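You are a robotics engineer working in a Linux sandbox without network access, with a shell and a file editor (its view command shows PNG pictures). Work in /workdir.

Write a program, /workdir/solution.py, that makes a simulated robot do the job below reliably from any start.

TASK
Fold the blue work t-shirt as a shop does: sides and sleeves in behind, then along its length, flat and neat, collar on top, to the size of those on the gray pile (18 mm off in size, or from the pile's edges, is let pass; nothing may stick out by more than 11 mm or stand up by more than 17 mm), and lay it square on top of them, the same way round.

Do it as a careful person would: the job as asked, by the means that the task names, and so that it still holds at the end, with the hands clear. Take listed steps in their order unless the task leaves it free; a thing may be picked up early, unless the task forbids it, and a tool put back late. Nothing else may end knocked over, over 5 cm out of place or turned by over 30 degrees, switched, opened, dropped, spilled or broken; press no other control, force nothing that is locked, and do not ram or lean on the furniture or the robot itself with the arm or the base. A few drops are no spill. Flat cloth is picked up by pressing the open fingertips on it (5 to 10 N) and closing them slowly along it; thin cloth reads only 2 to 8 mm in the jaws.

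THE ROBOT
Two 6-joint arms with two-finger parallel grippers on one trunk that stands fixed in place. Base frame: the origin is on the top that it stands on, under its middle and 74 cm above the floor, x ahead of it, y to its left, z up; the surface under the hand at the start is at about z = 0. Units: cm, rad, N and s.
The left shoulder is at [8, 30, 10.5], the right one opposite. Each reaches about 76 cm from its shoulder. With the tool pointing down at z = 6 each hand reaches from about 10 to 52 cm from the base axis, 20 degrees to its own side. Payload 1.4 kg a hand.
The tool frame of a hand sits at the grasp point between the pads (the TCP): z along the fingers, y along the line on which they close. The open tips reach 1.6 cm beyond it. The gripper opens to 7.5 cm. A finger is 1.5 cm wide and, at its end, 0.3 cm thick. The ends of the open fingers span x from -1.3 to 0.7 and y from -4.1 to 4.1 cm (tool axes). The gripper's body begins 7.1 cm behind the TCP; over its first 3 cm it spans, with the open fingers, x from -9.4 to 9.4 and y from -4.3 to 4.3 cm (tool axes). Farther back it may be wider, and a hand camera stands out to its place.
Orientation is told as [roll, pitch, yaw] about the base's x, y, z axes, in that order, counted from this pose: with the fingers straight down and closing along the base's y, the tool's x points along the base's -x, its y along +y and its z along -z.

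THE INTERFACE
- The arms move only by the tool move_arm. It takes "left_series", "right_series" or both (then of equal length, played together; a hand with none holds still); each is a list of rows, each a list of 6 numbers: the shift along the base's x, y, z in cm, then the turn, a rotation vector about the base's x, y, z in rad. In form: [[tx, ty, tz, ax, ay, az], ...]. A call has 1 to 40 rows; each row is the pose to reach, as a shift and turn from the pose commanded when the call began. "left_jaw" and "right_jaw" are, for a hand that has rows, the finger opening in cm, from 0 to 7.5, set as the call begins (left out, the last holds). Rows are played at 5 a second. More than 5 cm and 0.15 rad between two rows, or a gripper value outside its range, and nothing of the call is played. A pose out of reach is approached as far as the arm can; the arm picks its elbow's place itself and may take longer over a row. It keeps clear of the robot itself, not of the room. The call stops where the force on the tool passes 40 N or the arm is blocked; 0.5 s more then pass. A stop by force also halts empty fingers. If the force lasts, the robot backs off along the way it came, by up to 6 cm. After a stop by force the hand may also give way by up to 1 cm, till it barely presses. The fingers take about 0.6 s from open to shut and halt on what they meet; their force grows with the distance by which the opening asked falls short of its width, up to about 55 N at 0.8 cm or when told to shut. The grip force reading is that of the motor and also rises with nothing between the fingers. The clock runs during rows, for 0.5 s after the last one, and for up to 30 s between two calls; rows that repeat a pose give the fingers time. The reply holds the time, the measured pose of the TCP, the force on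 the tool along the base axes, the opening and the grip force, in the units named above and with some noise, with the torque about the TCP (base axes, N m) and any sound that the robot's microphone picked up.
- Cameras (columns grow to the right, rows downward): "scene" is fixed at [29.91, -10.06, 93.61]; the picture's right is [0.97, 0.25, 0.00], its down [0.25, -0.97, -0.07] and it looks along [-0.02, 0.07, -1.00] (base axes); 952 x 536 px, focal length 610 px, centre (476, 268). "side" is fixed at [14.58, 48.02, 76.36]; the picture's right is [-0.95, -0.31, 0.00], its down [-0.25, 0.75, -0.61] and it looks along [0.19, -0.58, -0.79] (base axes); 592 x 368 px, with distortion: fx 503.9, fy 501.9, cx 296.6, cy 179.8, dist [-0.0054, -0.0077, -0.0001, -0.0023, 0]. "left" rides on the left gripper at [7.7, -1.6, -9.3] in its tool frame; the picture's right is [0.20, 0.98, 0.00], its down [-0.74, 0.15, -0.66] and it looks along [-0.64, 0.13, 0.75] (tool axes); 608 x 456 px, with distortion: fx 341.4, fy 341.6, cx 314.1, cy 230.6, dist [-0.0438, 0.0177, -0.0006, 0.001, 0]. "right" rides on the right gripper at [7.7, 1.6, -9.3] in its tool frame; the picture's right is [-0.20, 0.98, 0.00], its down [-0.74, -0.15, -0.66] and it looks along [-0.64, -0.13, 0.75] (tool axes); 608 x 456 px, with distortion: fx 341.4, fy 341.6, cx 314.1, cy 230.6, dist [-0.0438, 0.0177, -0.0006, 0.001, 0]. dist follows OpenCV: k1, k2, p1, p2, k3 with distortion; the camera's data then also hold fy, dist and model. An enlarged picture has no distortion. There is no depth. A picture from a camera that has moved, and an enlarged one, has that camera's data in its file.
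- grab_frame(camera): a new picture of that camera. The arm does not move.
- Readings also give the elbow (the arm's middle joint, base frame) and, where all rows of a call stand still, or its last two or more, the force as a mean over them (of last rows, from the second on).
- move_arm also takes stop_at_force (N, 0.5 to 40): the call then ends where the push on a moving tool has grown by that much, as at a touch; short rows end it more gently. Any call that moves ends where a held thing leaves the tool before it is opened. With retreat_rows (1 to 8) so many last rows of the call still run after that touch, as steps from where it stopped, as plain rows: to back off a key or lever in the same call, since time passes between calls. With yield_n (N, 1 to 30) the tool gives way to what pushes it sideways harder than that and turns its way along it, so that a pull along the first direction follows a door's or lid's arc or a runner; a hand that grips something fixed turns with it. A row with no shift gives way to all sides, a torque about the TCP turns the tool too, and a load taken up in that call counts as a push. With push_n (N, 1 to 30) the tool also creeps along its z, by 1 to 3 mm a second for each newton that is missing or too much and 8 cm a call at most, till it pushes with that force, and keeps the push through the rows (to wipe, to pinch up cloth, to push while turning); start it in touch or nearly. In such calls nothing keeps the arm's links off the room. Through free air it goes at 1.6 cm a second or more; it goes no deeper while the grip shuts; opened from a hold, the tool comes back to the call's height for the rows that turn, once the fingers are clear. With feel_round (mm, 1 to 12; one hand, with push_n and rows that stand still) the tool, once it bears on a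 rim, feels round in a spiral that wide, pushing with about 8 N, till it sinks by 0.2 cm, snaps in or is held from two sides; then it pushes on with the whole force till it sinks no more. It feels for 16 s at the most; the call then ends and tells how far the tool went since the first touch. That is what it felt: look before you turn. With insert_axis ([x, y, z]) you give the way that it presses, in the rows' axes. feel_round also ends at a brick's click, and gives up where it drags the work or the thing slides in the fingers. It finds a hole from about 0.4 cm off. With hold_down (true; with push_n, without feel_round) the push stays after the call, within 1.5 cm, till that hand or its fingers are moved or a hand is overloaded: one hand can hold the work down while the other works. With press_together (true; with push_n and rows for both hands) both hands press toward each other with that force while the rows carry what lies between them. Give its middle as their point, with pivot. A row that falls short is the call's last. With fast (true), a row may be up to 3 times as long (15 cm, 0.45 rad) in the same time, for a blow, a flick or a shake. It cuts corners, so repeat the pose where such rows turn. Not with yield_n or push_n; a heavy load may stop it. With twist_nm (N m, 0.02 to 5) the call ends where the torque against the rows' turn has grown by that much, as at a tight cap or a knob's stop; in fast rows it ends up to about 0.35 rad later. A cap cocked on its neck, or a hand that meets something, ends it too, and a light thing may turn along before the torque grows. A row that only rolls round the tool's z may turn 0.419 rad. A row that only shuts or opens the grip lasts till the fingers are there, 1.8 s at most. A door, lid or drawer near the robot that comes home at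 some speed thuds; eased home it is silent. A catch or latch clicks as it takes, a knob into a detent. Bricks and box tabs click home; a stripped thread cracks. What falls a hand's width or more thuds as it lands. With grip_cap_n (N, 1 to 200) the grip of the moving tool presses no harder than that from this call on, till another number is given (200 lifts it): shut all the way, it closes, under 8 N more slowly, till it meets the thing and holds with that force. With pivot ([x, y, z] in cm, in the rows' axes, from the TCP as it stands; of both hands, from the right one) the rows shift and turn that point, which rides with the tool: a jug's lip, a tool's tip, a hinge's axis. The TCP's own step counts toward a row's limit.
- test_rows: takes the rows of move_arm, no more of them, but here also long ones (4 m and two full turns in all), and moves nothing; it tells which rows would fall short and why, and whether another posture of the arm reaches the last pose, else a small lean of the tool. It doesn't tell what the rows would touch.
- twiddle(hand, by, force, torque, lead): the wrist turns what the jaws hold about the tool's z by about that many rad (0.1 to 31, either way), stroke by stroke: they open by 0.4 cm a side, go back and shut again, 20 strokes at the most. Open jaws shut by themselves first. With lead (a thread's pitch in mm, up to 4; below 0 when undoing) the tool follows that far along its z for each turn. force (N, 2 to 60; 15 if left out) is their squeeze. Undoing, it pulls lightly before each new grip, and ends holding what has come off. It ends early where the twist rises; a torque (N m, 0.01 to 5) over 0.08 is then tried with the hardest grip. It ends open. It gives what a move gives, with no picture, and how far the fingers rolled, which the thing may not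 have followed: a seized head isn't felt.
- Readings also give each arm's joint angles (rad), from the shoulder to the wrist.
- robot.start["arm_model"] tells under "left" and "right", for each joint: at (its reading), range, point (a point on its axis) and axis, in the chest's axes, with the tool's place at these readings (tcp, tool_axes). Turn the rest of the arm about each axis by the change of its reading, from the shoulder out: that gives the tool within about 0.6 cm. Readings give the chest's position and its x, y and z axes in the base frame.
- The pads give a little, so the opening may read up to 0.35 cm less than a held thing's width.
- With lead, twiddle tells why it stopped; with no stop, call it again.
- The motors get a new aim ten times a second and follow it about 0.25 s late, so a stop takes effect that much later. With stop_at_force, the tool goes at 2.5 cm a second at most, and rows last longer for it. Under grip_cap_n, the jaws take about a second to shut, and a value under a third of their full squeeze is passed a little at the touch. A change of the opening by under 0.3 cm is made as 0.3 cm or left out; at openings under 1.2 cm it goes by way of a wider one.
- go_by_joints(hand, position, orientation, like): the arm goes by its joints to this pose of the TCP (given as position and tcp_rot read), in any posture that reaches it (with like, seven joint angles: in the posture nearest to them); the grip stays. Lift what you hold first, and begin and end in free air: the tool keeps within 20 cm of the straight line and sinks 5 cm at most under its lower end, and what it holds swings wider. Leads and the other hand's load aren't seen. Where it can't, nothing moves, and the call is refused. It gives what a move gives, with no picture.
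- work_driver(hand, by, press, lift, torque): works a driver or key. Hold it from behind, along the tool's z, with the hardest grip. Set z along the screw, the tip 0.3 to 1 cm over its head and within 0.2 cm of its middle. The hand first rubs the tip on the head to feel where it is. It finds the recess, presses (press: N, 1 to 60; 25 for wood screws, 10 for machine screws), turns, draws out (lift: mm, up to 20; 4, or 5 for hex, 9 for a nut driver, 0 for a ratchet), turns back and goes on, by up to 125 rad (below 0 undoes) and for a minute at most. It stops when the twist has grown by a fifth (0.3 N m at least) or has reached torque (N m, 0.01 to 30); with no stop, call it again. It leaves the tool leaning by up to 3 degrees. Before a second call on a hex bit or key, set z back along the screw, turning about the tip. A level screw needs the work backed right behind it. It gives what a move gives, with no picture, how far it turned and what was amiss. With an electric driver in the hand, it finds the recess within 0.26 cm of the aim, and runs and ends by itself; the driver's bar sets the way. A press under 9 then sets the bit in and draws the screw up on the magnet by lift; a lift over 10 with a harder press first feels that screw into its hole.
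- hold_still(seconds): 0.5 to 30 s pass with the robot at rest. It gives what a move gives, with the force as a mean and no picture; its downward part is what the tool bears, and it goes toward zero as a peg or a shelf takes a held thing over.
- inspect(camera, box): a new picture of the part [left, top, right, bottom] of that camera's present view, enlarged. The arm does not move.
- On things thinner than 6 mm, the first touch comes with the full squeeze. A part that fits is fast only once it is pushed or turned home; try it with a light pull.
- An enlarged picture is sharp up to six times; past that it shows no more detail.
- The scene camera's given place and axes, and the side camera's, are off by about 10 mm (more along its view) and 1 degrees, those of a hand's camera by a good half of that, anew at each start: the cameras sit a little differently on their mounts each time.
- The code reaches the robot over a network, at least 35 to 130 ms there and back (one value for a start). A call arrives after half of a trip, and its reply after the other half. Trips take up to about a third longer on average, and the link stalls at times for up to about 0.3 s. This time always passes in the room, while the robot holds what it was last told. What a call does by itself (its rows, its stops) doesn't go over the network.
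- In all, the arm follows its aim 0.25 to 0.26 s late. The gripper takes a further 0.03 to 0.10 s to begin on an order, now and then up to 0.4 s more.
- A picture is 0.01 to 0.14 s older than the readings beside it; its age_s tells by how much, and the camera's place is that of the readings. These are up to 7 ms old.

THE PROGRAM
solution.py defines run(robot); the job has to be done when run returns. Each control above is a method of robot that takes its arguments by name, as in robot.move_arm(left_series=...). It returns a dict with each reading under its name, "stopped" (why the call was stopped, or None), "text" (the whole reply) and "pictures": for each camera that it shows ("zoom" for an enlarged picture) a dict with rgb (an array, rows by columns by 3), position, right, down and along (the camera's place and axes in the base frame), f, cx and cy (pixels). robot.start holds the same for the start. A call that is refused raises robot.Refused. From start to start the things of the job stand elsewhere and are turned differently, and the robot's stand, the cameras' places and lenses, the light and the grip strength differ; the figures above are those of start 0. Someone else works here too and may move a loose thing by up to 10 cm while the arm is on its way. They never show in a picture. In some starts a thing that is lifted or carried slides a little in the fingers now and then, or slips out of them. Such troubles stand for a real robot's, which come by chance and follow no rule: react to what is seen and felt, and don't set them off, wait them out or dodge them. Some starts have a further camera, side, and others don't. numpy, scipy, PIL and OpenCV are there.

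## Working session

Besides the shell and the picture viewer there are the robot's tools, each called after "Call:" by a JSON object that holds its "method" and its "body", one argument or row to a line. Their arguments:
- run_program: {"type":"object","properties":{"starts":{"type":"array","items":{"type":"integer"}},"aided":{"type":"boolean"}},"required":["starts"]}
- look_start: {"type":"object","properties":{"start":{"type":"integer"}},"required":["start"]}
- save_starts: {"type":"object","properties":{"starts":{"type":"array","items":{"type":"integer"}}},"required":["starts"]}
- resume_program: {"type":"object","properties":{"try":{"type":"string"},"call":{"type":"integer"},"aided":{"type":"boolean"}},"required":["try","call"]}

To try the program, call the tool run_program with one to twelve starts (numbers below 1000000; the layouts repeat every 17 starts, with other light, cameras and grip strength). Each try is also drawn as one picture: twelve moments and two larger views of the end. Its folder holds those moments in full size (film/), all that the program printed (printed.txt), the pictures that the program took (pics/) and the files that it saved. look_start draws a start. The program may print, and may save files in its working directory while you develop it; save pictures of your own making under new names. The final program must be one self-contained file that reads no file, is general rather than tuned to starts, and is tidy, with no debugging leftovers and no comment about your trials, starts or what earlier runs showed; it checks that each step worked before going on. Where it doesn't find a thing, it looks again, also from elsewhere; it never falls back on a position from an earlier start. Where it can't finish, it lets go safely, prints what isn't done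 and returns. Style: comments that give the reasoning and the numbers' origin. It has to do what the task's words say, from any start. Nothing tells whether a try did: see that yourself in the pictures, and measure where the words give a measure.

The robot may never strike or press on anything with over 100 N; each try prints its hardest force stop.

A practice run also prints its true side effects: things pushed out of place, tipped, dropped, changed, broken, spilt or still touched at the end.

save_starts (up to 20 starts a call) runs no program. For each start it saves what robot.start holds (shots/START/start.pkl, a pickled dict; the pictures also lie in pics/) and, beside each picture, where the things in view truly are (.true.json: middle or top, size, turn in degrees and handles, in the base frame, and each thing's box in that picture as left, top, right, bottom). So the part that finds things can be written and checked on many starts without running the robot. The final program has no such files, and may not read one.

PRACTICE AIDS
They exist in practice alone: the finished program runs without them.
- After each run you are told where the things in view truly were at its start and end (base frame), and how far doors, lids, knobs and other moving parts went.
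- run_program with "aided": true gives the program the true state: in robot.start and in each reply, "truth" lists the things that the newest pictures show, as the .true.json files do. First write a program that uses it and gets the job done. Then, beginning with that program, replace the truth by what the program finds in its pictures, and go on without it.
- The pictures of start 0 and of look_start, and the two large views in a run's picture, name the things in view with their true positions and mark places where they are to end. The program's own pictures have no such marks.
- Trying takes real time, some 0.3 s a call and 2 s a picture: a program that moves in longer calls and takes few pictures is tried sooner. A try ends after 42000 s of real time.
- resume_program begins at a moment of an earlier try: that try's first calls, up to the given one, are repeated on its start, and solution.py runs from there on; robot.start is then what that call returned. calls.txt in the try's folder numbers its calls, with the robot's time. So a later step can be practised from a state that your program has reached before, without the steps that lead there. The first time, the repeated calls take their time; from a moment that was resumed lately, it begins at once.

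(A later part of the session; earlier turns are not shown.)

```bash
cd /workdir; cat src/5_job.py
```

```text
# ---------------------------------------------------------------- finding things

def over(pose, points, z, yaw, tilt=0.0):
    """States for both hands, from places and yaws in the pose's own axes."""
    states = np.zeros((2, 6))
    states[:, :2], states[:, 2] = to_base(pose, points), z
    states[:, 3], states[:, 4] = pose[2] + np.asarray(yaw), tilt
    return states


def left_only(state):
    return np.array([state, PARKED[0, RIGHT]])


def observe(arms, find, what):
    """What find() makes of the scene with the hands out of the way, and that view."""
    for place in PARKED:
        arms.travel(arms.reachable(place))
        view = arms.look("scene")
        found = find(view)
        if found is not None:
            return found, view
    raise GiveUp(what + " is not to be seen")


def survey(arms):
    """Calibrate on the spread shirt, and return the pile's pose."""
    # Each hand's camera looks at its end of the shirt twice, turned by 35 degrees in between,
    # which tells the error of its mount from that of the wrist.
    stops = [([[38, 4], [8, 5]], rad([-115, -65])), ([[42, 0], [10, 0]], rad([-150, -30]))]
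    for _ in range(3):
        shirt, view = observe(arms, find_spread_shirt, "the spread blue shirt")
        if abs(wrap(shirt[2] - np.pi / 2)) > rad(45):
            raise GiveUp("the shirt doesn't lie with its hem to the left hand and its collar to the right")
        views = [view]
        for points, yaws in stops:
            arms.travel(arms.reachable(over(shirt, points, 13, yaws)), **jaws(BOTH, 0))
            views += [arms.look(camera) for camera in ("left", "right", "scene")]
        _, mounts, slack, share = calibrate(views, shirt)
        log("cal", share, np.degrees(slack[:, :3]).ravel(), slack[:, 3:].ravel())
        if share > 0.7:
            arms.learn(mounts, slack)
            pile = find_pile(views[-1])
            return observe(arms, find_pile, "the gray pile")[0] if pile is None else pile
    raise GiveUp("the cameras don't agree on where the shirt lies")


def approach(arms, hands, find, what, plan, opening, floor):
    """Find the cloth, plan on it and bring the hands over their grips; anew if it has been moved."""
    for _ in range(4):
        found, before = observe(arms, find, what)
        legs = plan(found)
        arms.travel(arms.at_height(hands, floor + 3, legs[0][0]), **jaws(hands, opening))
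        hull = cv2.convexHull(blue_outline(before, floor).astype(np.float32))[:, 0]
        now = blue_outline(arms.look("scene"), floor)
        now = now[before.clear(before.sights_to(now, floor))]
        if np.sum(outside(hull, now) > 1.0) < 10:
            return found, legs
        log("MOVED")
    raise GiveUp(what + " doesn't stay in its place")


def plan_legs(arms, legs, level=False):
    """Settle the legs of one hold together.

    The first row stands for the pinch and the last 3 cm down to it; there both fingers must be level.
    """
    rows = np.concatenate([legs[0][:1] + [0, 0, 3, 0, 0, 0]] + [leg[1:] for leg in legs])
    stiffness = np.tile([3, 1e4, 0.6] if level else [3, 0.3, 0.6], (len(rows), 2, 1))
    stiffness[0] = [10, 1e4, 3]
    rows = settle(rows, stiffness, arms.slack)
    ends = np.cumsum([0] + [len(leg) - 1 for leg in legs])
    return [rows[a:b + 1] for a, b in zip(ends, ends[1:])]


def slide(arms, hands, z, near, places, yaws, way):
    """Slide the shirt over the table under spread fingertips, through the poses that way() gives.

    Cloth grips cloth better than it grips the table, so all layers go along.
    """
    def plan(found):
        poses = np.array([found[0], *way(found[0])])
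        rows = [over(pose, places, z, yaws) for a, b in zip(poses, poses[1:]) for pose in np.linspace(a, b, 6)]
        return plan_legs(arms, [paced([row if hands == BOTH else left_only(row[LEFT]) for row in rows], 2.0, 0.07)], True)

    _, (rows,) = approach(arms, hands, lambda view: find_folded(view, z, near), "the blue shirt", plan, 7.5, z)
    arms.press(hands, z, V['force'])
    here = arms.where()
    for hand in hands:
        give = np.linalg.norm(rows[:, hand, :2] - FEET[hand], axis=1)
        rows[:, hand, 2] = here[hand, 2] - V['force'] * give / 225
    arms.play(rows)
    snap(arms, "scene")
    arms.play(arms.steer([arms.at_height(hands, z + 4)], 2.2))


# ---------------------------------------------------------------- the sides

FAR, NEAR = -1, 1    # the sign of each side in the shirt's own axes


def with_sides_in(sides):
    """The shirt's outline with those sides folded away."""
    across = np.clip(SHIRT[:, 1], -10 if FAR in sides else -99, 10 if NEAR in sides else 99)
    return np.c_[SHIRT[:, 0], across]


def plan_side(arms, shirt, side, inset):
    """Lift the line of the fold until the side hangs, carry it inward, and lay it back outward.

    The hanging side meets the table on the inner side of the line, so it ends up behind the front.
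    """
    half = np.array([V['half'][0], V['half'][1 if side == FAR else 2]]) - inset
    grips = np.c_[[44.15, 3.35], side * half]
    # Each row: inward and up at the hem, inward and up at the shoulder, degrees of tilt.  The heights
    # are what hangs from each hand: 8 cm of side at the hem, 18 cm of sleeve at the shoulder.
    path = np.array([[0, 0.4, 0, 0.4, 0], [1, 3.5, 1.5, 6, 0], [3, 6.5, 5, 12, 0], [6, 8.7, 10, 16.5, 6],
                     [10.2, 9.2, 15, 17.3, 15], [9.2, 5.7, 14, 15.5, 21], [5, 4.5, 7, 12, 30],
                     [1.5, 3.2, 2, 7, 30], [-1.5, 2, -1.5, 2.8, 30], [-3, 1.5, -3, 1.5, 30]])
    path[3:6, 2:4] += (10.35 - (V['half'][1] + V['half'][2]) / 2) * np.array([[0, .8], [.6, .8], [.6, .6]])
    if side == FAR:    # a hem that lies near the robot is drawn farther out, to leave room for the hand
        path[5:, 0] -= np.clip(31 - to_base(shirt, [48, 0])[0], 0, 10) * np.array([0.1, 0.35, 0.65, 0.9, 1])
    # The cameras point away from each other, unless the right wrist can't roll that far.
    roll = wrap(shirt[2] - heading(to_base(shirt, grips[RIGHT] + [0, 3]) - FEET[RIGHT]))
    yaws = np.array([-np.pi, -np.pi if roll > rad(118) else 0])
    way, span = [], np.linalg.norm(grips[LEFT] - grips[RIGHT])
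    for row in path:
        points = grips - np.outer(row[[0, 2]], [0, side])
        points[LEFT, 0] -= span - np.sqrt(span ** 2 - np.sum((row[:2] - row[2:4]) ** 2))
        way.append(over(shirt, points, row[[1, 3]], yaws, -side * np.cos(yaws) * rad(row[4])))
    return plan_legs(arms, [paced(way[:5], 2.1), paced(way[4:], 2.1)])


def fold_side(arms, side, done):
    before, after = with_sides_in(done), with_sides_in(done + [side])
    for inset in (0, 1):
        _, legs = approach(arms, BOTH, lambda view: find_spread_shirt(view, before), "the blue shirt",
                           lambda shirt: plan_side(arms, shirt, side, inset), 4, SHIRT_Z)
        arms.pinch(BOTH, 4, SHIRT_Z, 8.5, EMPTY)
        for leg in legs:
            arms.carry(BOTH, leg)
        arms.set_jaws(BOTH, 3.5)
        arms.play(arms.steer([arms.aim - np.c_[3 * tool_axes(arms.aim)[..., 2], np.zeros((2, 3))]], 3))
        shirt, view = observe(arms, lambda view: find_spread_shirt(view, after, 0.5), "the blue shirt")
        edge = np.sort(side * to_own(shirt, blue_outline(view, SHIRT_Z))[:, 1])[-4]
        log("side", side, shirt, edge)
        if edge < 12.5:
            return
    raise GiveUp("a side or sleeve still shows")


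# ---------------------------------------------------------------- the length

def turn_strip(arms, pile):
    """Turn the strip to point away from the robot, so that the hands can work side by side."""
    goal = np.r_[np.array([V['neck'], -6 if pile[1] > 30 else -10]) + 23.3 * unit(rad(V['f'])), rad(V['f'])]

    def way(pose):    # the collar passes outside the right arm's foot
        return [[max(goal[0], 33), (pose[1] + goal[1]) / 2, (pose[2] + goal[2]) / 2], goal]

    slide(arms, BOTH, 0.6, np.pi / 2, [[15, 0], [-10, 0]], rad([-110, 10]), way)


def plan_length(arms, strip):
    """Lift the strip by its middle until the hem hangs free, and lay both halves down away from the collar."""
    pose, (left, right, _), _ = strip
    at = V['at']
    across = np.array([np.polyval(left, at) - V['inset'], np.polyval(right, at) + V['inset']])
    # Each row: forward, up, wider apart, degrees of tilt and of lean.
    path = V['path']
    way = [over(pose, np.c_[[at + on] * 2, across + [wider, -wider]], z, rad([-90, 90]), rad([tilt, -tilt]))
           + [0, 0, 0, 0, 0, rad(lean)] for on, z, wider, tilt, lean in path]
    return plan_legs(arms, [paced(way[:V['k'] + 1], V['v1'], 0.12), paced(way[V['k']:], V['v2'], 0.12)])


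def fold_length(arms, pile):
    if not RESUME:
        turn_strip(arms, pile)
    STAGE[:] = ['g', 0]
    strip, legs = approach(arms, BOTH, lambda view: find_folded(view, 0.6, 0.2), "the narrowed shirt",
                           lambda strip: plan_length(arms, strip), V['open1'], 0.5)
    log("strip", strip[0], 2 * strip[2], strip[1])
    arms.pinch(BOTH, V['open1'], 0.5, V['press'], V['thick'])
    for leg in legs if V['pause'] else [np.concatenate([legs[0], legs[1][1:]])]:
        arms.carry(BOTH, leg)
        snap(arms, "scene", "left", "right")
    arms.set_jaws(BOTH, 4)
    arms.play(arms.steer([arms.aim - np.c_[3 * tool_axes(arms.aim)[..., 2], np.zeros((2, 3))]], 3))


# ---------------------------------------------------------------- onto the pile

TRAIL = 15.5    # cloth drawn by a corner turns about a point this far behind the fingers, like a trailer


def above_pile(arms, pile):
    """The left hand's place for a picture of the whole pile from 36 cm, past its shut fingers."""
    states = left_only([0, 0, 0, pile[2] + rad(95), rad(-20), rad(-25)])
    for _ in range(4):
        states[LEFT, :3] = np.r_[pile[:2], 5] - tool_axes(states[LEFT]) @ [-8.8, 1.9, 22]
        states = arms.reachable(states)
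    return states


def measure_pile(arms, pile):
    """The pile's pose as seen from above, from where the hand will let go, and by the scene camera.

    Each view is off by up to 1 cm in a way of its own, so the shirt is only ever compared with the
    pile as the same view shows it.  Also returns the hand's place for the view from above.
    """
    for _ in range(3):
        station = above_pile(arms, pile)
        arms.travel(station, **jaws([LEFT], 0))
        from_above = find_pile(arms.look("left"))
        if from_above is not None and np.linalg.norm((from_above - pile)[:2]) < 4:
            break
        pile = observe(arms, find_pile, "the gray pile")[0] if from_above is None else from_above
    else:
        raise GiveUp("the gray pile is not to be seen from above")
    arms.travel(arms.reachable(left_only(over(from_above, [4, 8.5], 11, rad(-80))[LEFT])))
    close = fit_pile([arms.look("left")], from_above, reaches=(3, 1.5, 1))[0]
    arms.travel(arms.reachable(PARKED[1]))
    scene = fit_pile([arms.look("scene")], close, reaches=(3, 1.5, 1))[0]
    log("piles", pile, from_above, close, scene)
    return station, from_above, close, scene


def towing_way(grip, angle, goal, goal_angle):
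    """Places and headings for the trailer's turning point: a curve, then 5 cm straight on."""
    start, end = grip - TRAIL * unit(angle), goal - TRAIL * unit(goal_angle)
    if np.linalg.norm(end - start) < 8:    # too near for a curve: steer across and straighten out
        steer = goal_angle + np.clip(wrap(heading(end - start) - goal_angle), -0.12, 0.12)
        steer = steer if np.linalg.norm(end - start) > 3 else goal_angle
        end = start + max((end - start) @ unit(steer), 0.1) * unit(steer)
        return np.linspace(start, end, 14), np.interp(range(14), [0, 3, 10, 13], [angle, steer, steer, goal_angle])
    bend = end - 5 * unit(goal_angle)
    handle = np.linalg.norm(bend - start)
    curve = CubicHermiteSpline([0, 1], [start, bend], handle * unit(np.array([angle, goal_angle])))
    steps = np.linspace(0, 1, 13)
    return np.vstack([curve(steps), end]), np.unwrap(np.r_[heading(curve(steps, 1)), goal_angle])


def towed_heading(points, grip, angle, shape):
    """The held shirt's heading, from its sides and fold; shape is its outline around the fingers.

    The cloth near the fingers is lifted and the hem unrolls at the back, so neither is used.
    """
    own = to_own(np.r_[grip, angle], points)
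    points = points[(np.linalg.norm(own, axis=1) > 9) & (own[:, 0] > shape[:, 0].min() + 6)]
    change, left = robust_fit(lambda x: outside(shape, to_own(np.r_[grip, angle] + x, points)) * 3,
                              [1.5, 1.5, 0.25], (9, 6, 4, 3, 2, 2))
    log("  towed", change[:2], np.degrees(change[2]).round(1), len(left), np.sum(abs(left) < 3))
    return change[:2], angle + change[2]


def tow(arms, pile, seen_pile, near):
    """Take the folded shirt by the left corner of its fold and draw it up onto the pile.

    Lifted, it would fall open; drawn, it keeps its shape, and the pile's edge unrolls its hem.
    """
    # The fingers close along the shirt if the wrist can roll that far at the end.
    yaw = max(-np.pi / 2, heading(to_base(pile, [9, 8]) - FEET[LEFT]) - rad(110) - pile[2])

    def plan(package):
        pose, (side, _, front), half_length = package
        corner = np.array([np.polyval(front, 9), np.polyval(side, half_length - 2)])
        return plan_legs(arms, [np.array([left_only(over(pose, corner - V['corner'], z, yaw)[LEFT]) for z in (1, 4)])])

    (pose, (left, right, _), half_length), legs = approach(
        arms, [LEFT], lambda view: find_folded(view, 1.2, near), "the folded shirt", plan, 6, 1.0)
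    log("package", pose[:2], np.degrees(pose[2]), 2 * half_length, np.polyval(left - right, [3 - half_length, half_length]))
    if not 10 < half_length < 16:
        raise GiveUp("the fold along the length didn't hold")
    arms.pinch([LEFT], 6, 1.0, 7, 0.5)
    held = to_own(pose, legs[0][0, LEFT, :2]) - [2.0, 0.9]    # the pinch gathers that much cloth
    ends = np.array([-half_length, half_length])
    shape = np.vstack([np.c_[ends, np.polyval(right, ends)], np.c_[ends, np.polyval(left, ends)][::-1]]) - held
    diagonal, angle = heading(held), pose[2]
    yaw = arms.aim[LEFT, 3] - angle
    goal = to_base(pile, held + [0.3, 0.25])                  # the pile gives by about that much
    arms.play(arms.steer([left_only(np.r_[arms.where()[LEFT, :2] + 1.5 * unit(angle + diagonal), 6, arms.aim[LEFT, 3:]])], 2.2))
    offset = np.zeros(2)
    for rest in (22, 12, 5, 0):
        points, angles = towing_way(arms.where()[LEFT, :2], angle + diagonal, goal - offset, pile[2] + diagonal)
        to_go = np.r_[np.cumsum(np.linalg.norm(np.diff(points, axis=0), axis=1)[::-1])[::-1], 0]
        if rest and to_go[0] < rest + 1:
            continue
        way = np.zeros((len(points), 6))
        reach = points + TRAIL * unit(angles) - FEET[LEFT]
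        way[:, :2] = FEET[LEFT] + reach * np.maximum(1, 19 / np.linalg.norm(reach, axis=1))[:, None]
        way[:, 2], way[:, 3] = np.interp(to_go, [0, 10], [6.5, V['zd']]), angles - diagonal + yaw
        way = [*way[to_go > rest][1:], [np.interp(-rest, -to_go, column) for column in way.T]]
        if not arms.carry([LEFT], arms.steer([left_only(state) for state in way], 2.2)):
            raise GiveUp("the shirt slipped out of the fingers on its way to the pile")
        outline = to_base(pile, to_own(seen_pile, draped_outline(arms.look("scene"), seen_pile)))
        expected = np.interp(-rest, -to_go, angles) - diagonal
        offset, angle = towed_heading(outline, arms.where()[LEFT, :2], expected, shape)
        log("DRAG", rest, "expected", np.degrees(expected - pile[2]).round(1), "seen", np.degrees(angle - pile[2]).round(1),
            "middle", to_own(pile, to_base(np.r_[arms.where()[LEFT, :2] + offset, angle], -held)))
        snap(arms, "left", "side")
    arms.go(arms.at_height([LEFT], 5.8))
    arms.set_jaws([LEFT], 5)


def judge(arms, station, from_above, from_scene):
    """The shirt's pose in the pile's axes, and its half size along them."""
    arms.travel(station, 13)
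    arms.set_jaws([LEFT], 0)
    above = to_own(from_above, draped_outline(arms.look("left"), from_above))
    arms.travel(arms.reachable(PARKED[1]), 13)
    scene = to_own(from_scene, draped_outline(arms.look("scene"), from_scene))
    snap(arms, "side")
    result = None
    for name, points in (("both", np.vstack([above, scene])), ("above", above), ("scene", scene)):
        found = square_up(points, np.zeros(3), HALF_SIZE[0]) if len(points) > 40 else None
        if found is not None:
            low, high = np.percentile(points, [0.5, 99.5], axis=0)
            log("JUDGE", name, (low + high) / 2, np.degrees(found[0][2]).round(1), "size", high - low)
            result = np.r_[(low + high) / 2, found[0][2]], (high - low) / 2
    if result is None:
        raise GiveUp("the shirt is not on the pile")
    return result


def towing_start(pile):
    """Where the shirt lies best: as straight behind its goal as the left arm's foot allows."""
    for bend in rad(np.arange(0, 60, 2)):
        for distance in range(26, 45):
            pose = np.r_[to_base(pile, -5 * unit(rad(42)) - (distance - 5) * unit(rad(42) + bend)), pile[2] + 1.6 * bend]
            if outside(FOLDED, to_own(pile, to_base(pose, FOLDED * 1.1))).min() > 3:
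                break
        if pose[0] > 26:
            break
    return pose


def lay_on_pile(arms, pile):
    station, from_above, pile, from_scene = measure_pile(arms, pile)
    start = towing_start(pile)
    if V['slide']:
        slide(arms, [LEFT], 1.2, 0.2, [[0, 0], [0, 0]], rad(-90), lambda pose: [start])
    log("start", start)
    tow(arms, pile, from_scene, start[2] if V['slide'] else 0.2)
    error, half_size = judge(arms, station, from_above, from_scene)
    if abs(half_size - HALF_SIZE).max() > 0.9:
        raise GiveUp("the shirt is on the pile, but measures %.1f by %.1f cm" % tuple(2 * half_size))
    if (abs(error[:2]) + abs(half_size - HALF_SIZE)).max() > 1.8:
        raise GiveUp("the shirt is on the pile, but not square with it")


def run(robot):
    arms = Arms(robot)
    to_do = ["folding the sides in", "folding the shirt along its length", "laying it square on the pile"]
    try:
        pile = survey(arms)
        fold_side(arms, FAR, [])
        fold_side(arms, NEAR, [FAR])
        to_do.pop(0)
        fold_length(arms, pile)
        to_do.pop(0)
        lay_on_pile(arms, pile)
        print("Done: the folded shirt lies on the pile.")
    except (GiveUp, robot.Refused) as reason:
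        print("Not done: %s (%s)." % (", ".join(to_do), reason))
    try:
        arms.set_jaws(BOTH, 5)
        arms.travel(arms.reachable(PARKED[1]), 14)
    except (GiveUp, robot.Refused) as reason:
        print("The hands are open but not parked (%s)." % reason)
```

```bash
cd /workdir; cat src/1_base.py src/2_arm.py src/4_arms.py
```

```text
import cv2
import numpy as np
from scipy.interpolate import CubicHermiteSpline
from scipy.linalg import block_diag
from scipy.ndimage import map_coordinates
from scipy.spatial.transform import Rotation

HANDS = ("left", "right")
LEFT, RIGHT = 0, 1
rad = np.radians


class GiveUp(Exception):
    """The job cannot go on; the text says why."""


# ---------------------------------------------------------------- plane geometry
# A pose is (x, y, heading).  Its own axes are (along the heading, to the left of it).

def unit(angle):
    return np.stack([np.cos(angle), np.sin(angle)], -1)


def heading(vector):
    return np.arctan2(vector[..., 1], vector[..., 0])


def wrap(angle):
    return (angle + np.pi) % (2 * np.pi) - np.pi


def axes(angle):
    return np.array([unit(angle), unit(angle + np.pi / 2)])


def to_base(pose, points):
    return pose[:2] + np.asarray(points, float) @ axes(pose[2])


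def to_own(pose, points):
    return (np.asarray(points, float) - pose[:2]) @ axes(pose[2]).T


def outside(polygon, points):
    """Distance of each point from an anticlockwise polygon, negative within it."""
    side = np.roll(polygon, -1, 0) - polygon
    reach = points[:, None] - polygon
    along = np.clip((reach * side).sum(-1) / ((side * side).sum(-1) + 1e-9), 0, 1)
    distance = np.linalg.norm(reach - along[..., None] * side, axis=-1).min(1)
    winding = wrap(np.diff(heading(reach), append=heading(reach[:, :1]))).sum(1)
    return np.where(abs(winding) > np.pi, -distance, distance)


def robust_fit(residuals, spread, widths):
    """Parameters (prior: 0 +- spread) that bring the residuals, in pixels, to zero.

    Each pass ignores what lies well beyond its width, so the fit goes from coarse to fine.
    Neighbouring edge points err together, so six of them count as one.
    """
    spread = np.asarray(spread, float)
    x, eye = np.zeros(len(spread)), np.eye(len(spread))
    for width in widths:
        now = residuals(x * spread)
        slope = np.stack([(residuals((x + 0.01 * e) * spread) - now) * 100 for e in eye], 1)
        weight = 1 / (1 + (now / width) ** 2) ** 2 / width ** 2 / 6
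        x -= np.linalg.solve(slope.T @ (weight[:, None] * slope) + eye, slope.T @ (weight * now) + x)
    return x * spread, residuals(x * spread)


# ---------------------------------------------------------------- the arms
# A hand's state is (x, y, z, yaw, tilt, lean).  x, y, z is the point between the fingertips.
# A pinch raises a ridge of cloth in the direction yaw; the hand's camera is on the other side.
# tilt points the fingers to the left of the ridge, lean points them along it.

TIP = 1.7                                     # shut fingertips beyond the TCP
DOWN = np.diag([-1.0, 1.0, -1.0])             # the tool's axes at roll = pitch = yaw = 0
# Lengths and ranges are those of robot.start["arm_model"].
FEET = np.array([[6.0, 30.0], [6.0, -30.0]])  # the upright first axes
SHOULDER = np.array([2.0, 10.5])              # outward from that axis, and up
UPPER_ARM, FOREARM, FOREARM_CRANK, WRIST_LINK = 26.4, 25.22, 0.2403, 7.4
WRIST = np.array([-4.4, 0.0, -16.5])          # where the last two axes meet, in the tool's axes
# Balls (x, y, z, radius) that cover the right gripper, in its tool's axes; the left is mirrored.
HAND_BALLS = np.array([
    [-4.4, 0, -16.5, 4.2], [-4.4, 0, -12, 3.6], [-5.5, 0, -8.2, 4], [-2, 0, -8.2, 4],  # body
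    [8.6, 1.7, -10.4, 2.2], [3.5, 1, -11, 1.5],                                        # camera
    [-7.3, 3.2, -6.7, 2.3], [-7.3, -3.2, -6.7, 2.3], [-3.6, 3, -4.2, 2.2], [-3.6, -3, -4.2, 2.2],
    [-0.7, 2.5, -1, 1.8], [-0.7, -2.5, -1, 1.8]])                                      # fingers
RADII = np.r_[HAND_BALLS[:, 3], 4.3, [4.5] * 6]  # then the wrist's motor and the two long links
CAMERA_BALL, WRIST_BALLS = 4, [0, 1, 2, 12]
ELBOW_X = -5.5      # keeps the elbow within the table's back edge, where there is a wall


def tool_axes(state):
    """The tool's x, y and z as columns."""
    (cy, ct, cl), (sy, st, sl) = (np.moveaxis(f(state[..., 3:]), -1, 0) for f in (np.cos, np.sin))
    ridge = np.stack([cy, sy, 0 * cy], -1)
    closing = np.stack([-sy * ct, cy * ct, st], -1)
    down = np.stack([-sy * st, cy * st, -ct], -1)
    cl, sl = cl[..., None], sl[..., None]
    return np.stack([down * sl - ridge * cl, closing, down * cl + ridge * sl], -1)


def slack_turn(hand, tip, frame, slack):
    """Rotation vector from the read to the true hand, about the fingertips.

    slack holds the play of the three wrist joints, whose axes go round with the arm, and then the
    shift in x and y from the read to the true fingertips.
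    """
    out = unit(heading(tip[..., :2] - FEET[hand]))
    side = np.stack([-out[..., 1], out[..., 0], 0 * out[..., 0]], -1)
    fingers = frame[..., 2]
    return slack[0] * np.cross(fingers, side) + slack[1] * side + slack[2] * fingers


def command(hand, state, slack):
    """TCP and axes to ask for, so that the hand truly takes the state."""
    frame = tool_axes(state)
    turn = -slack_turn(hand, state[..., :3], frame, slack)
    frame = Rotation.from_rotvec(turn.reshape(-1, 3)).as_matrix().reshape(frame.shape) @ frame
    return state[..., :3] - np.r_[slack[3:], 0] - TIP * frame[..., 2], frame


def arm_shape(hand, state, slack):
    """Margins to the joints' ends (rad, or dm of reach), the balls, and points up the upper arm."""
    tcp, frame = command(hand, state, slack)
    wrist = tcp + frame @ WRIST
    away = wrist[..., :2] - FEET[hand]
    out, across = unit(heading(away)), unit(heading(away) + np.pi / 2)
    outward, sideways = ((d[..., None] * frame[..., :2, :]).sum(-2) for d in (out, across))
    pitch = np.arctan2(outward[..., 2], -frame[..., 2, 2])
    roll = np.arctan2(sideways[..., 0], sideways[..., 1])

    # Shoulder, elbow and wrist bend in one upright plane: (outward, up) from the shoulder.
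    hub = np.stack([np.linalg.norm(away, axis=-1), wrist[..., 2]], -1) - SHOULDER
    bend = hub + WRIST_LINK * unit(np.pi / 2 + pitch)
    spare = UPPER_ARM + FOREARM - np.linalg.norm(bend, axis=-1)
    span = UPPER_ARM + FOREARM - np.maximum(spare, 1e-6)

    def corner(a, b, opposite):
        return np.arccos(np.clip((a * a + b * b - opposite ** 2) / (2 * a * b), -1, 1))

    def in_room(points):
        points = np.stack(points, -2) + SHOULDER
        return np.concatenate([FEET[hand] + points[..., :1] * out[..., None, :], points[..., 1:]], -1)

    upper = heading(bend) + corner(UPPER_ARM, span, FOREARM)
    fore = upper - np.pi + corner(UPPER_ARM, FOREARM, span) - FOREARM_CRANK
    elbow = UPPER_ARM * unit(upper)
    crank = elbow + FOREARM * np.sin(FOREARM_CRANK) * unit(fore + np.pi / 2)
    gripper = HAND_BALLS[:, :3] * [1, 2 * hand - 1, 1] - [0, 0, TIP]
    balls = np.concatenate([
        state[..., None, :3] + gripper @ np.swapaxes(tool_axes(state), -1, -2),
        in_room([hub + 7.3 * unit(pitch), 0.7 * elbow, elbow]
                + [crank + k * (bend - crank) for k in (0.25, 0.5, 0.75, 1)])], -2)
    joints = [spare / 10, 1.535 - abs(np.pi / 2 - pitch + fore), 2.055 - abs(roll),
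              (in_room([elbow, crank])[..., 0].min(-1) - ELBOW_X) / 20]
    return joints, balls, in_room([0 * elbow - [2, 6]] + [k * elbow for k in np.linspace(0, 1, 7)])


def distances(a, b):
    squares = (a * a).sum(-1)[..., None] + (b * b).sum(-1)[..., None, :] - 2 * a @ np.swapaxes(b, -1, -2)
    return np.sqrt(np.maximum(squares, 0))


def margins(states, slack):
    """How far states (..., both hands, 6) are from each limit; 0.05 is about 3 degrees or 1 cm.

    The robot ends a call where it comes too near itself.  test_rows shows that it wants about
    7.5 cm between a hand and its own upper arm, 8 cm to the post at the origin, and 15 cm from a
    wrist to the other upper arm.  It doesn't allow for the hands' cameras; the balls do.
    """
    shapes = [arm_shape(hand, states[..., hand, :], slack[hand]) for hand in (LEFT, RIGHT)]
    found, count = [], len(HAND_BALLS)
    for hand, (joints, balls, upper_arm) in enumerate(shapes):
        under = np.minimum(states[..., hand, 2], 6)
        found += joints + [
            ((distances(balls[..., :count, :], upper_arm).min(-1) - RADII[:count]).min(-1) - 7.5) / 20,
            ((np.linalg.norm(balls[..., :2], axis=-1) - RADII).min(-1) - 8) / 20,
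            (distances(balls[..., WRIST_BALLS, :], shapes[1 - hand][2]).min((-1, -2)) - 15) / 40,
            (balls[..., CAMERA_BALL, 2] - under - 2.5) / 10]
    between = distances(shapes[LEFT][1], shapes[RIGHT][1]) - RADII - RADII[:, None]
    return np.stack(found + [between.min((-1, -2)) / 20], -1)


def settle(rows, stiffness, slack):
    """Change yaw, tilt and lean of the rows (n, both hands, 6) as little as keeps all margins.

    stiffness is the cost of changing each angle.  Changes are also kept smooth from row to row.
    """
    rows = np.array(rows, float)
    count = len(rows)
    stiffness = np.broadcast_to(stiffness, (count, 2, 3)).ravel()
    steps = np.diff(np.eye(count), axis=0)
    cost = np.kron(steps.T @ steps, np.diag([10.0, 3.0, 20.0] * 2)) + np.diag(stiffness)
    probes = np.zeros((7, 1, 2, 6))
    probes[1:, ..., 3:] = 0.005 * np.eye(6).reshape(6, 1, 2, 3)

    def changed(change):
        return rows + np.concatenate([np.zeros((count, 2, 3)), change.reshape(count, 2, 3)], -1)

    def lack(states, weight):
        return weight * 0.015 * np.logaddexp(0, (0.05 - margins(states, slack)) / 0.015)

    # Gauss-Newton steps, each cut to its best length, with the margins made ever more binding.
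    change = np.zeros(6 * count)
    for weight in np.minimum(np.geomspace(1, 100, 16), 15):
        near = lack(changed(change) + probes, weight)
        slope = np.moveaxis((near[1:] - near[0]) / 0.005, 0, -1)
        gradient = np.einsum("nki,nk->ni", slope, near[0]).ravel() + cost @ change
        step = np.linalg.solve(cost + block_diag(*(np.swapaxes(slope, 1, 2) @ slope + 0.1 * np.eye(6))), gradient)
        tries = change - np.outer([0, 0.1, 0.25, 0.5, 1, 1.5], step)
        lacks = lack(np.array([changed(t) for t in tries]), weight)
        change = tries[np.argmin((lacks ** 2).sum((1, 2)) + ((tries @ cost) * tries).sum(1))]
    return changed(change)


def paced(way, step, turn=0.085):
    """Rows through the way's states, about step cm or turn rad apart, eased at both ends."""
    way = np.asarray(way, float)
    legs = np.diff(way, axis=0)
    lengths = np.maximum(np.linalg.norm(legs[..., :3], axis=-1) / step,
                         np.linalg.norm(legs[..., 3:], axis=-1) / turn).max(1)
    marks = np.r_[0, np.cumsum(lengths + 1e-6)]
    shares = np.ones(int(np.ceil(marks[-1])) + (marks[-1] > 1))
    shares[[0, -1]] = 0.5
    at = np.r_[0, np.cumsum(shares)] / shares.sum() * marks[-1]
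    columns = [np.interp(at, marks, column) for column in way.reshape(len(way), -1).T]
    return np.stack(columns, 1).reshape(-1, 2, 6)


# ---------------------------------------------------------------- moving

BOTH = [LEFT, RIGHT]
# Two places beside the work, from which the hands hide none of it.
PARKED = np.array([[[24, 52, 14, rad(30), 0, 0], [29, -48, 12, rad(10), 0, 0]],
                   [[17, 57, 14, rad(60), 0, 0], [27, -55, 14, rad(-20), 0, 0]]])
EMPTY = 0.12    # a single layer of cloth, doubled by the pinch, reads 0.17 cm


class Arms:
    """Plays rows of states for both hands, and takes pictures."""

    def __init__(self, robot):
        self.robot, self.last = robot, robot.start
        self.sent = [self.read(hand) for hand in BOTH]
        self.learn(np.zeros((3, 6)), np.zeros((2, 5)))

    def learn(self, mounts, slack):
        self.mounts, self.slack = mounts, slack
        self.aim = self.states(self.sent)

    def read(self, hand):
        turn = Rotation.from_euler("xyz", self.last[HANDS[hand] + "_tcp_rot"])
        return np.array(self.last[HANDS[hand] + "_position"]), turn.as_matrix() @ DOWN

    def states(self, poses):
        """The true states that belong to two TCPs with their axes, as the robot counts them."""
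        found = []
        for hand, (tcp, frame) in enumerate(poses):
            tip, slack = tcp + TIP * frame[:, 2], self.slack[hand]
            turn = Rotation.from_rotvec(slack_turn(hand, tip, frame, slack)) * Rotation.from_matrix(frame @ DOWN)
            yaw, tilt, lean = turn.as_euler("ZXY") * [1, 1, -1]
            outward = heading(tip[:2] - FEET[hand])
            found.append(np.r_[tip + np.r_[slack[3:], 0], outward + wrap(yaw - outward), tilt, lean])
        return np.array(found)

    def where(self):
        return self.states([self.read(hand) for hand in BOTH])

    def widths(self):
        return np.array([self.last[name + "_gripper_width"] for name in HANDS])

    def look(self, camera):
        picture = self.robot.grab_frame(camera=camera)["pictures"][camera]
        balls = [arm_shape(hand, state, self.slack[hand])[1] for hand, state in enumerate(self.where())]
        if camera not in HANDS:
            return View(picture, balls).correct(self.mounts, self.slack)
        hand = HANDS.index(camera)
        tcp, frame = self.read(hand)
        view = View(picture, balls, hand, tcp + TIP * frame[:, 2], frame, self.widths()[hand])
        return view.correct(self.mounts, self.slack)

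    def play(self, rows, fast=False, **options):
        """Go through the rows, the first of which stands for the present aim.  False if cut short."""
        rows = np.concatenate([self.aim[None], rows[1:]])
        # A row may be 5 cm and 0.15 rad long, a fast one three times that; longer ones are divided.
        frames = tool_axes(rows)
        turns = np.arccos(np.clip(((frames[1:] * frames[:-1]).sum((-1, -2)) - 1) / 2, -1, 1))
        lengths = np.maximum(np.linalg.norm(np.diff(rows[..., :3], axis=0), axis=-1) / 4.7, turns / 0.14)
        parts = 1 + (lengths.max(1) / (3 if fast else 1)).astype(int)
        rows = np.concatenate([np.linspace(a, b, n + 1)[1:] for a, b, n in zip(rows, rows[1:], parts)])
        for call in np.array_split(rows, (len(rows) + 39) // 40):
            series, ends = {}, []
            for hand, (start, start_frame) in enumerate(self.sent):
                tcp, frame = command(hand, call[:, hand], self.slack[hand])
                turn = Rotation.from_matrix(frame @ start_frame.T).as_rotvec()
                series[HANDS[hand] + "_series"] = np.c_[tcp - start, turn].round(5).tolist()
                ends.append((tcp[-1], frame[-1]))
            self.last = self.robot.move_arm(fast=bool(fast), **series, **options)
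            self.sent, self.aim = ends, call[-1].copy()
            if self.last["stopped"] or "out of reach" in self.last["text"]:
                self.sent, self.aim = [self.read(hand) for hand in BOTH], self.where()
                return False
        return True

    def go(self, goal, step=4.4, **options):
        count = int(np.linalg.norm((goal - self.aim)[:, :3], axis=1).max() / step) + 2
        return self.play(np.linspace(self.aim, goal, count), **options)

    def at_height(self, hands, z, states=None):
        states = np.array(self.aim if states is None else states)
        states[hands, 2] = z
        return states

    def reachable(self, states):
        return settle([states], [1, 0.3, 0.3], self.slack)[0]

    def steer(self, way, step):
        """Rows from the present aim along the way, within the arms' limits."""
        rows = paced([self.aim, *way], step)
        stiffness = np.tile([1, 0.3, 0.6], (len(rows), 2, 1))
        stiffness[0] = 1e4
        return settle(rows, stiffness, self.slack)

    def travel(self, goal, height=10, **options):
        """Empty hands go straight up, across at least at that height, and down to the goal."""
        for attempt in range(3):
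            start, end = (self.at_height(BOTH, np.maximum(s[:, 2], height), s) for s in (self.aim, goal))
            # If they were in each other's way, one goes after the other.
            first = [np.array([start[LEFT], end[RIGHT]]), np.array([end[LEFT], start[RIGHT]])]
            rows = paced([self.aim, start, *first[:attempt][-1:], end, goal], 4.2, 0.11)
            stiffness = np.full((len(rows), 1, 1), 0.05)
            stiffness[[0, -1]] = 1e4
            self.play(settle(rows, stiffness, self.slack), **options)
            if abs((self.aim - goal) * [1, 1, 1, 8, 8, 8]).max() < 1:
                return
        raise GiveUp("the hands' way is blocked")

    def set_jaws(self, hands, opening, shift=np.zeros((2, 2))):
        self.go(self.aim + np.c_[shift, np.zeros((2, 4))], 0.45, grip_cap_n=40, **jaws(hands, opening))
        for _ in range(3):
            if abs(self.widths()[hands] - opening).max() > 1.6:
                self.go(self.aim)

    def press(self, hands, floor, force):
        """Set the fingertips on cloth that lies at about the height floor, with that force.

        Friction spoils the force readings, so the arm's own give is used: it presses with
        225 / r newtons for each cm that its aim lies too deep, r cm from its first axis.
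        """
        self.go(self.at_height(hands, floor - 0.7), step=1.7)
        here = self.where()
        depth = here[:, 2] - force * np.linalg.norm(here[:, :2] - FEET, axis=1) / 225
        self.go(self.at_height(hands, depth[hands]))

    def pinch(self, hands, opening, floor, force, thickness, shift=np.zeros((2, 2))):
        """Pinch up cloth from just above it.  A hand that gets too few layers tries again, harder."""
        for attempt in range(3):
            if attempt:
                self.go(self.at_height(hands, floor + 1))
                self.set_jaws(hands, min(opening + attempt * 0.75, 7.5))
                self.go(self.at_height(hands, floor + 3))
            self.press(hands, floor, force + 1.5 * attempt)
            self.set_jaws(hands, 0, shift * (attempt == 0))
            hands = [hand for hand in hands if self.widths()[hand] < thickness]
            if not hands:
                return
        if self.widths()[hands].min() < EMPTY:
            raise GiveUp("the fingers get no hold of the cloth")

    def carry(self, hands, rows, **options):
        """Play the rows, going on after a stop for as long as the hands hold the cloth."""
        for _ in range(4):
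            done = self.play(rows, **options)
            if self.widths()[hands].min() < EMPTY:
                return False
            rows = rows[np.linalg.norm((rows - self.aim)[..., :3], axis=(1, 2)).argmin() + 1:]
            if done or len(rows) < 2:
                return True
        return False


def jaws(hands, opening):
    return {HANDS[hand] + "_jaw": opening for hand in hands}
```

```bash
cd /workdir; cat src/3_vision.py
```

```text
# ---------------------------------------------------------------- the things
# Outlines are measured from pictures, in cm.  A shirt's heading runs from its collar to its hem,
# which on a folded one is from the collar to the fold.

# The spread shirt, from the back of its neck: collar point, shoulder, sleeve, armpit, hem.
HALF_SHIRT = np.array([[0, 0], [-0.15, 2.2], [-0.6, 4.3], [-1.65, 5.8], [-0.5, 6.85], [1.45, 12.1],
                       [3.45, 17.2], [9.55, 27.45], [10.55, 28.15], [20.25, 22.1], [18.65, 18.23],
                       [48.15, 18.23]])
SHIRT = np.vstack([HALF_SHIRT * [1, -1], HALF_SHIRT[:0:-1]])
SHIRT_Z = 0.3

# A gray folded shirt, from its middle; it fills 24.4 by 21.5 cm.
FOLDED = np.array([[10.9, -9.1], [11.6, -3.7], [11.8, 2.3], [11.3, 9.4], [9.3, 9.5], [5.3, 10.2],
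                   [-8.2, 10.3], [-9.8, 9.3], [-10.5, 5.7], [-11.8, 4.3], [-11, 0], [-11.6, -2.7],
                   [-11.6, -9.3], [-9.2, -9.3], [-8.3, -10.6], [2.7, -9.9], [8.7, -9.2]])
HALF_SIZE = np.array([12.2, 10.75])
PILE_GEAR = np.array([5.7, -0.7])              # the yellow print on the upper shirt
LOWER_SHIRT = np.array([-0.9, -0.4, rad(-3)])  # the lower shirt's pose in the upper one's axes
PILE_Z = 4.1


# ---------------------------------------------------------------- pictures

class View:
    """A picture, its camera, and what the robot itself hides in it."""

    def __init__(self, picture, balls, hand=None, tip=None, tool=None, opening=0.0):
        smooth = cv2.GaussianBlur(picture["rgb"].astype(np.float32), (0, 0), 1.0)
        red, green, blue = np.moveaxis(smooth, -1, 0)
        total = red + green + blue + 30    # shares ignore the exposure; 30 drowns the dark noise
        self.red, self.light = red, np.log(total)
        self.blueness = (blue - red) / total    # 0.2 to 0.3 on the shirt, up to 0.13 on the post
        self.blue = self.blueness > 0.1
        self.yellow = (green - blue) / total > 0.17
        self.lens = np.array([[picture["f"], 0, picture["cx"]],
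                              [0, picture.get("fy", picture["f"]), picture["cy"]], [0, 0, 1.0]])
        self.distortion = np.array(picture.get("dist", np.zeros(5)), float)
        self.place = np.array(picture["position"], float)
        self.turn = Rotation.from_matrix(np.array([picture[k] for k in ("right", "down", "along")]).T)
        self.told = self.place, self.turn, tip, tool
        self.balls, self.hand, self.tip, self.tool, self.opening = balls, hand, tip, tool, opening

    def correct(self, mounts, slack):
        """Apply the mount's error (shift and turn; on a hand, in the tool's axes) and the wrist's."""
        place, turn, tip, tool = self.told
        frame, mount = (np.eye(3), mounts[2]) if self.hand is None else (tool, mounts[self.hand])
        self.place, self.turn = place + frame @ mount[:3], Rotation.from_rotvec(frame @ mount[3:]) * turn
        if self.hand is not None:
            wrist = Rotation.from_rotvec(slack_turn(self.hand, tip, tool, slack[self.hand]))
            self.tip, self.tool = tip + np.r_[slack[self.hand, 3:], 0], wrist.as_matrix() @ tool
            self.place, self.turn = self.tip + wrist.apply(self.place - tip), wrist * self.turn
        return self

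    def sights(self, pixels):
        """Lines of sight through the pixels, in the camera's axes."""
        if len(pixels) == 0:
            return np.zeros((0, 3))
        flat = cv2.undistortPoints(np.asarray(pixels, float)[:, None], self.lens, self.distortion)
        return np.c_[flat[:, 0], np.ones(len(pixels))]

    def on_level(self, sights, z):
        """Where the lines of sight cross height z, and the pixels per cm there."""
        rays = sights @ self.turn.as_matrix().T
        depth = (z - self.place[2]) / np.minimum(rays[:, 2], -0.01)
        return self.place[:2] + rays[:, :2] * depth[:, None], self.lens[0, 0] / depth

    def sights_to(self, points, z):
        seen = (np.c_[points, np.broadcast_to(z, len(points))] - self.place) @ self.turn.as_matrix()
        return seen / np.maximum(seen[:, 2:], 1e-3)

    def sample(self, image, points, z):
        """The image's values at base points (..., 2) at height z; NaN outside the picture."""
        sights = self.sights_to(points.reshape(-1, 2), z)
        sights = np.c_[np.clip(sights[:, :2], -1.5, 1.5), np.ones(len(sights))]
        pixels = cv2.projectPoints(sights, np.zeros(3), np.zeros(3), self.lens, self.distortion)[0]
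        values = map_coordinates(image.astype(np.float32), pixels[:, 0, ::-1].T, order=1, cval=np.nan)
        return values.reshape(points.shape[:-1])

    def clear(self, sights, room=2):
        """Which lines of sight pass the robot by, with so many cm of room."""
        rays = sights @ self.turn.as_matrix().T
        rays /= np.linalg.norm(rays, axis=1, keepdims=True)
        free = rays[:, 2] < -0.3
        for hand, balls in enumerate(self.balls):
            if hand == self.hand:
                # Its own fingers make a wedge in the tool's plane x = 0.7.
                eye, way = (self.place - self.tip) @ self.tool, rays @ self.tool
                hit = eye + way * ((0.7 - eye[0]) / np.minimum(way[:, :1], -1e-6))
                free &= (hit[:, 2] > 0.5) | (abs(abs(hit[:, 1]) - self.opening / 2) > 0.5 - hit[:, 2] / 3)
            else:
                miss = np.linalg.norm(np.cross(rays[:, None], balls - self.place), axis=-1)
                free &= (miss > RADII + room).all(1)
        return free

    def blue_edge(self):
        """Lines of sight to the blue cloth's edge, every third pixel, where nothing hides it."""
        mask = cv2.morphologyEx(self.blue.astype(np.uint8), cv2.MORPH_OPEN, np.ones((3, 3)))
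        mask = cv2.morphologyEx(mask, cv2.MORPH_CLOSE, np.ones((7, 7)))
        contours = cv2.findContours(mask, cv2.RETR_EXTERNAL, cv2.CHAIN_APPROX_NONE)[0]
        found, steps = [np.zeros((0, 3))], np.arange(-5, 7.1, 0.5)
        for contour in contours:
            points = contour[:, 0].astype(float)
            normals = unit(heading(np.roll(points, -4, 0) - np.roll(points, 4, 0)) + np.pi / 2)[::3]
            points = points[::3]

            def across(image, offsets):
                at = points[:, None] + normals[:, None] * offsets[:, None]
                return map_coordinates(image.astype(np.float32), [at[..., 1], at[..., 0]], order=1, cval=-1)

            if cv2.contourArea(contour) < 400 or np.percentile(across(self.blueness, steps[:1]), 70) < 0.16:
                continue
            # Colour is blurred more than brightness, so against the table the step in red is used.
            # A step more than 2.5 px out is the rim of a shadow.
            red = across(self.red, steps)
            shift = steps[np.diff(red).argmax(1)] + 0.25
            on_table = (red[:, -1] > 1.8 * red[:, 0] + 15) & (shift < 2.5)
            printed = (across(self.blue | self.yellow, np.arange(6, 20, 2)) > 0.5).sum(1) > 1
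            sights = self.sights(points + normals * (shift * on_table)[:, None])
            unhidden = np.where(on_table, self.clear(sights, 0), self.clear(sights))
            found.append(sights[(red.min(1) >= 0) & ~printed & unhidden])
        return np.vstack(found)

    def fingertips(self):
        """Line of sight to the hand's own shut fingertips, if they show against the cloth."""
        rows, columns = np.mgrid[-10:26, -20:21]
        wedge = (rows > 0) & (abs(columns) < 4.5 + 0.33 * rows)
        left, top = np.int32(self.lens[:2, 2] - [65, 95])    # they are some 45 px above the centre
        window = ~(self.blue | self.yellow)[top:top + 130, left:left + 130]
        fit = cv2.matchTemplate(window.astype(np.float32), wedge.astype(np.float32), cv2.TM_SQDIFF)
        misfit, _, (column, row), _ = cv2.minMaxLoc(fit)
        return self.sights([[left + column + 20, top + row + 10]] if misfit < 0.12 * wedge.size else [])

    def gears(self, z):
        """Middles of the yellow prints, taken to lie at height z, each with whether it is on blue."""
        mask = cv2.morphologyEx(self.yellow.astype(np.uint8), cv2.MORPH_OPEN, np.ones((3, 3)))
        for contour in cv2.findContours(mask, cv2.RETR_EXTERNAL, cv2.CHAIN_APPROX_NONE)[0]:
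            rim = self.on_level(self.sights(contour[:, 0]), z)[0]
            middle, radius = cv2.minEnclosingCircle(rim.astype(np.float32))
            if 2.5 < radius < 5.5 and in_work_area(rim).all():    # the print is 7.8 cm across
                around = self.sample(self.blue, middle + 5 * unit(np.arange(0, 6.3, 0.3)), z)
                yield np.array(middle), np.nansum(around) > 5


def in_work_area(points):
    """On the table before the robot; there are blue and yellow things elsewhere in the room."""
    return (points[:, 0] > 0) & (points[:, 0] < 72) & (abs(points[:, 1]) < 68)


def blue_outline(view, z):
    points = view.on_level(view.blue_edge(), z)[0]
    return points[in_work_area(points)]


def match(polygon, points, guess, widths=(4, 4, 2, 2, 1, 0.7, 0.7)):
    """The pose near guess that lays the polygon on the points, and the share that then fits."""
    change, left = robust_fit(lambda x: outside(polygon, to_own(guess + x, points)), [20, 20, 1], widths)
    return guess + change, np.mean(abs(left) < 1.5 * widths[-1])


def find_spread_shirt(view, polygon=SHIRT, enough=0.65):
    """The shirt's pose, tried from twelve headings, or None."""
    points = blue_outline(view, SHIRT_Z)
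    if len(points) < 60:
        return None
    middle = (points.min(0) + points.max(0)) / 2
    tries = [match(polygon, points[::5], np.r_[middle - [23, polygon[:, 1].mean()] @ axes(a), a],
                   (8, 8, 4, 4, 2, 2, 1)) for a in rad(np.arange(-150, 181, 30))]
    pose, share = match(polygon, points, max(tries, key=lambda t: t[1])[0])
    return np.r_[pose[:2], wrap(pose[2])] if share > enough else None


def calibrate(views, shirt):
    """Fit the shirt's pose, the cameras' mounts and the hands' slack to the shirt's known outline.

    The fingertips, which the hands' cameras see and the readings place, tie it all to the base.
    The spreads are the errors that the robot's description gives.  Returns pose, mounts (left,
    right, scene), slack and the share of the outline that fits.
    """
    edges = [view.blue_edge()[::2] for view in views]
    edges = [e[in_work_area(view.on_level(e, SHIRT_Z)[0])] for view, e in zip(views, edges)]
    tips = [(view, sight) for view in views if view.hand is not None for sight in view.fingertips()]

    def split(x):
        return shirt + x[:3], x[3:21].reshape(3, 6), x[21:].reshape(2, 5)

    def residuals(x):
        pose, mounts, slack = split(x)
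        points, scales = zip(*[v.correct(mounts, slack).on_level(e, SHIRT_Z) for v, e in zip(views, edges)])
        found = [outside(SHIRT, to_own(pose, np.vstack(points))) * np.concatenate(scales)]
        for view, sight in tips:
            tip = view.tip + view.tool @ [0.4, 0, 0]    # the tips' corner on the camera's side
            found.append(np.repeat(view.lens @ (view.sights_to([tip[:2]], tip[2])[0] - sight), 6))
        return np.concatenate(found)

    spread = ([3, 3, 0.04] + ([0.4] * 3 + [0.008] * 3) * 2 + [1, 1, 2] + [0.015] * 3
              + ([0.05] * 3 + [0.3] * 2) * 2)
    x, left = robust_fit(residuals, spread, (40, 40, 20, 15, 8, 8, 4, 4, 3, 3))
    return *split(x), np.mean(abs(left) < 4)


def pile_edges(view, upper, lower, reach):
    """Where the pile's rim shows against the table, looked for within reach of where it is expected.

    Returns rows of: on the upper shirt (0 or 1), the rim's point and normal in that shirt's own
    axes, and the point seen.  Each shirt is taken as its outline at two heights.
    """
    sides = np.roll(FOLDED, -1, 0) - FOLDED
    counts = np.ceil(np.linalg.norm(sides, axis=1) / 0.7).astype(int)
    rim = np.vstack([p + np.outer((np.arange(n) + 0.5) / n, s) for p, s, n in zip(FOLDED, sides, counts)])
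    normals = np.repeat(unit(heading(sides) - np.pi / 2), counts, 0)
    levels = [(upper, 3.6), (upper, 2.7), (lower, 1.5), (lower, 0.5)]
    steps, found = np.arange(-reach, reach, 0.08), [np.zeros((0, 7))]
    for pose, z in levels:
        sights = view.sights_to(to_base(pose, rim), z)
        outermost = view.clear(sights)
        for other, other_z in levels:
            outermost &= outside(FOLDED, to_own(other, view.on_level(sights, other_z)[0])) > -0.01
        if outermost.any():
            points, out = rim[outermost], normals[outermost]
            across = to_base(pose, points[:, None] + out[:, None] * steps[:, None])
            light = view.sample(view.light, across, z)
            rise = np.nan_to_num(light[:, 4:] - light[:, :-4])
            rows, best = np.arange(len(points)), rise.argmax(1) + 2
            near = abs(steps - steps[best, None]) < 0.6
            gray = np.where(near, view.sample(view.blue, across, z), 0).sum(1) < 1
            keep = gray & (rise.max(1) > 0.15)
            found.append(np.c_[np.full(len(points), z > 2), points, out, across[rows, best]][keep])
    return np.vstack(found)


def fit_pile(views, guess, stacked=None, spread=(3, 3, 0.3), reaches=(3.0, 1.5)):
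    """The upper gray shirt's pose, and how many cm of rim bear it out.

    stacked is its pose before cloth was drawn over it.  When it is nudged from there, the lower
    shirt goes along by a little over half.
    """
    def lower(upper):
        above = upper if stacked is None else stacked + [0.65, 0.65, 0.5] * (upper - stacked)
        return np.r_[to_base(above, LOWER_SHIRT[:2]), above[2] + LOWER_SHIRT[2]]

    def residuals(x):
        own = np.where(seen[:, :1], to_own(guess + x, seen[:, 5:]), to_own(lower(guess + x), seen[:, 5:]))
        return ((own - seen[:, 1:3]) * seen[:, 3:5]).sum(1)

    pose, left = guess, np.zeros(0)
    for reach in reaches:
        seen = np.vstack([pile_edges(view, pose, lower(pose), reach) for view in views])
        change, left = robust_fit(residuals, spread, reach * np.array([0.6, 0.4, 0.25, 0.25]))
        pose = guess + change
    return pose, 0.7 * np.sum(abs(left) < 0.35)


def find_pile(view):
    """The pile's pose, from the print that is not on blue and the rim round it, or None."""
    tries = [fit_pile([view], np.r_[gear - PILE_GEAR @ axes(a), a], spread=(1.5, 1.5, 0.2))
             for gear, on_blue in view.gears(PILE_Z) if not on_blue for a in rad(np.arange(-160, 181, 20))]
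    pose, support = max(tries, key=lambda t: t[1], default=(None, 0))
    return fit_pile([view], pose, reaches=(1.5, 1.0))[0] if support > 22 else None


def side_line(points, side, start, end):
    """Line (slope, offset) through a side's points between start and end along the own x.

    Points within the line count for less: white lettering on an edge looks like a notch.
    """
    points = points[(points[:, 0] > start) & (points[:, 0] < end) & (points[:, 1] * side > 6)]
    if len(points) < 6 or np.ptp(points[:, 0]) < 0.3 * (end - start):
        return None
    line = np.polyfit(*points.T, 1)
    for _ in range(5):
        beyond = side * (points[:, 1] - np.polyval(line, points[:, 0]))
        line = np.polyfit(*points.T, 1, w=1 / (1 + np.maximum(beyond / 1.5, -beyond / 0.4) ** 2))
    return line


def square_up(points, pose, half_length):
    """Lay a rectangle on an outline, starting from pose.

    Its heading is the mean of the two sides' and the front edge's.  Returns the pose, the lines of
    the left, right and front edges in its axes, and its half length; or None if an edge is missing.
    """
    for _ in range(4):
        own = to_own(pose, points)
        lines = [side_line(own, side, 4 - half_length, half_length - 1.5) for side in (1, -1)]
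        lines.append(side_line(own[:, ::-1], 1, -9, 9))
        back = own[(own[:, 0] < -6) & (abs(own[:, 1]) < 9), 0]
        if any(line is None for line in lines) or len(back) < 6:
            return None
        left, right, front = lines
        half_length = (front[1] - back.min()) / 2
        middle = [front[1] - half_length, (left[1] + right[1]) / 2]
        pose = np.r_[to_base(pose, middle), pose[2] + np.arctan((left[0] + right[0] - front[0]) / 3)]
    return pose, lines, half_length


def find_folded(view, z, near):
    """square_up() for the blue cloth, wherever it lies, heading within 45 degrees of near."""
    points = blue_outline(view, z)
    if len(points) < 40:
        return None
    angle = rad(cv2.minAreaRect(points.astype(np.float32))[2])
    angle = near + wrap(4 * (angle - near)) / 4
    own = points @ axes(angle).T
    middle = (own.min(0) + own.max(0)) / 2 @ axes(angle)
    return square_up(points, np.r_[middle, angle], np.ptp(own[:, 0]) / 2)


def draped_outline(view, pile):
    """The folded shirt's outline where it lies partly or wholly on the pile.

    Its rim is 1.2 cm above what bears it.  It is stiff enough to stand 1 cm out over the pile's
    edge, and beyond that slopes down by about a half.
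    """
    sights = view.blue_edge()
    points = view.on_level(sights, PILE_Z)[0]
    for _ in range(4):
        beyond = outside(FOLDED, to_own(pile, points))
        points = view.on_level(sights, 1.2 + np.clip(PILE_Z - 0.5 * (beyond - 1), 0, PILE_Z))[0]
    return points[in_work_area(points)]
```

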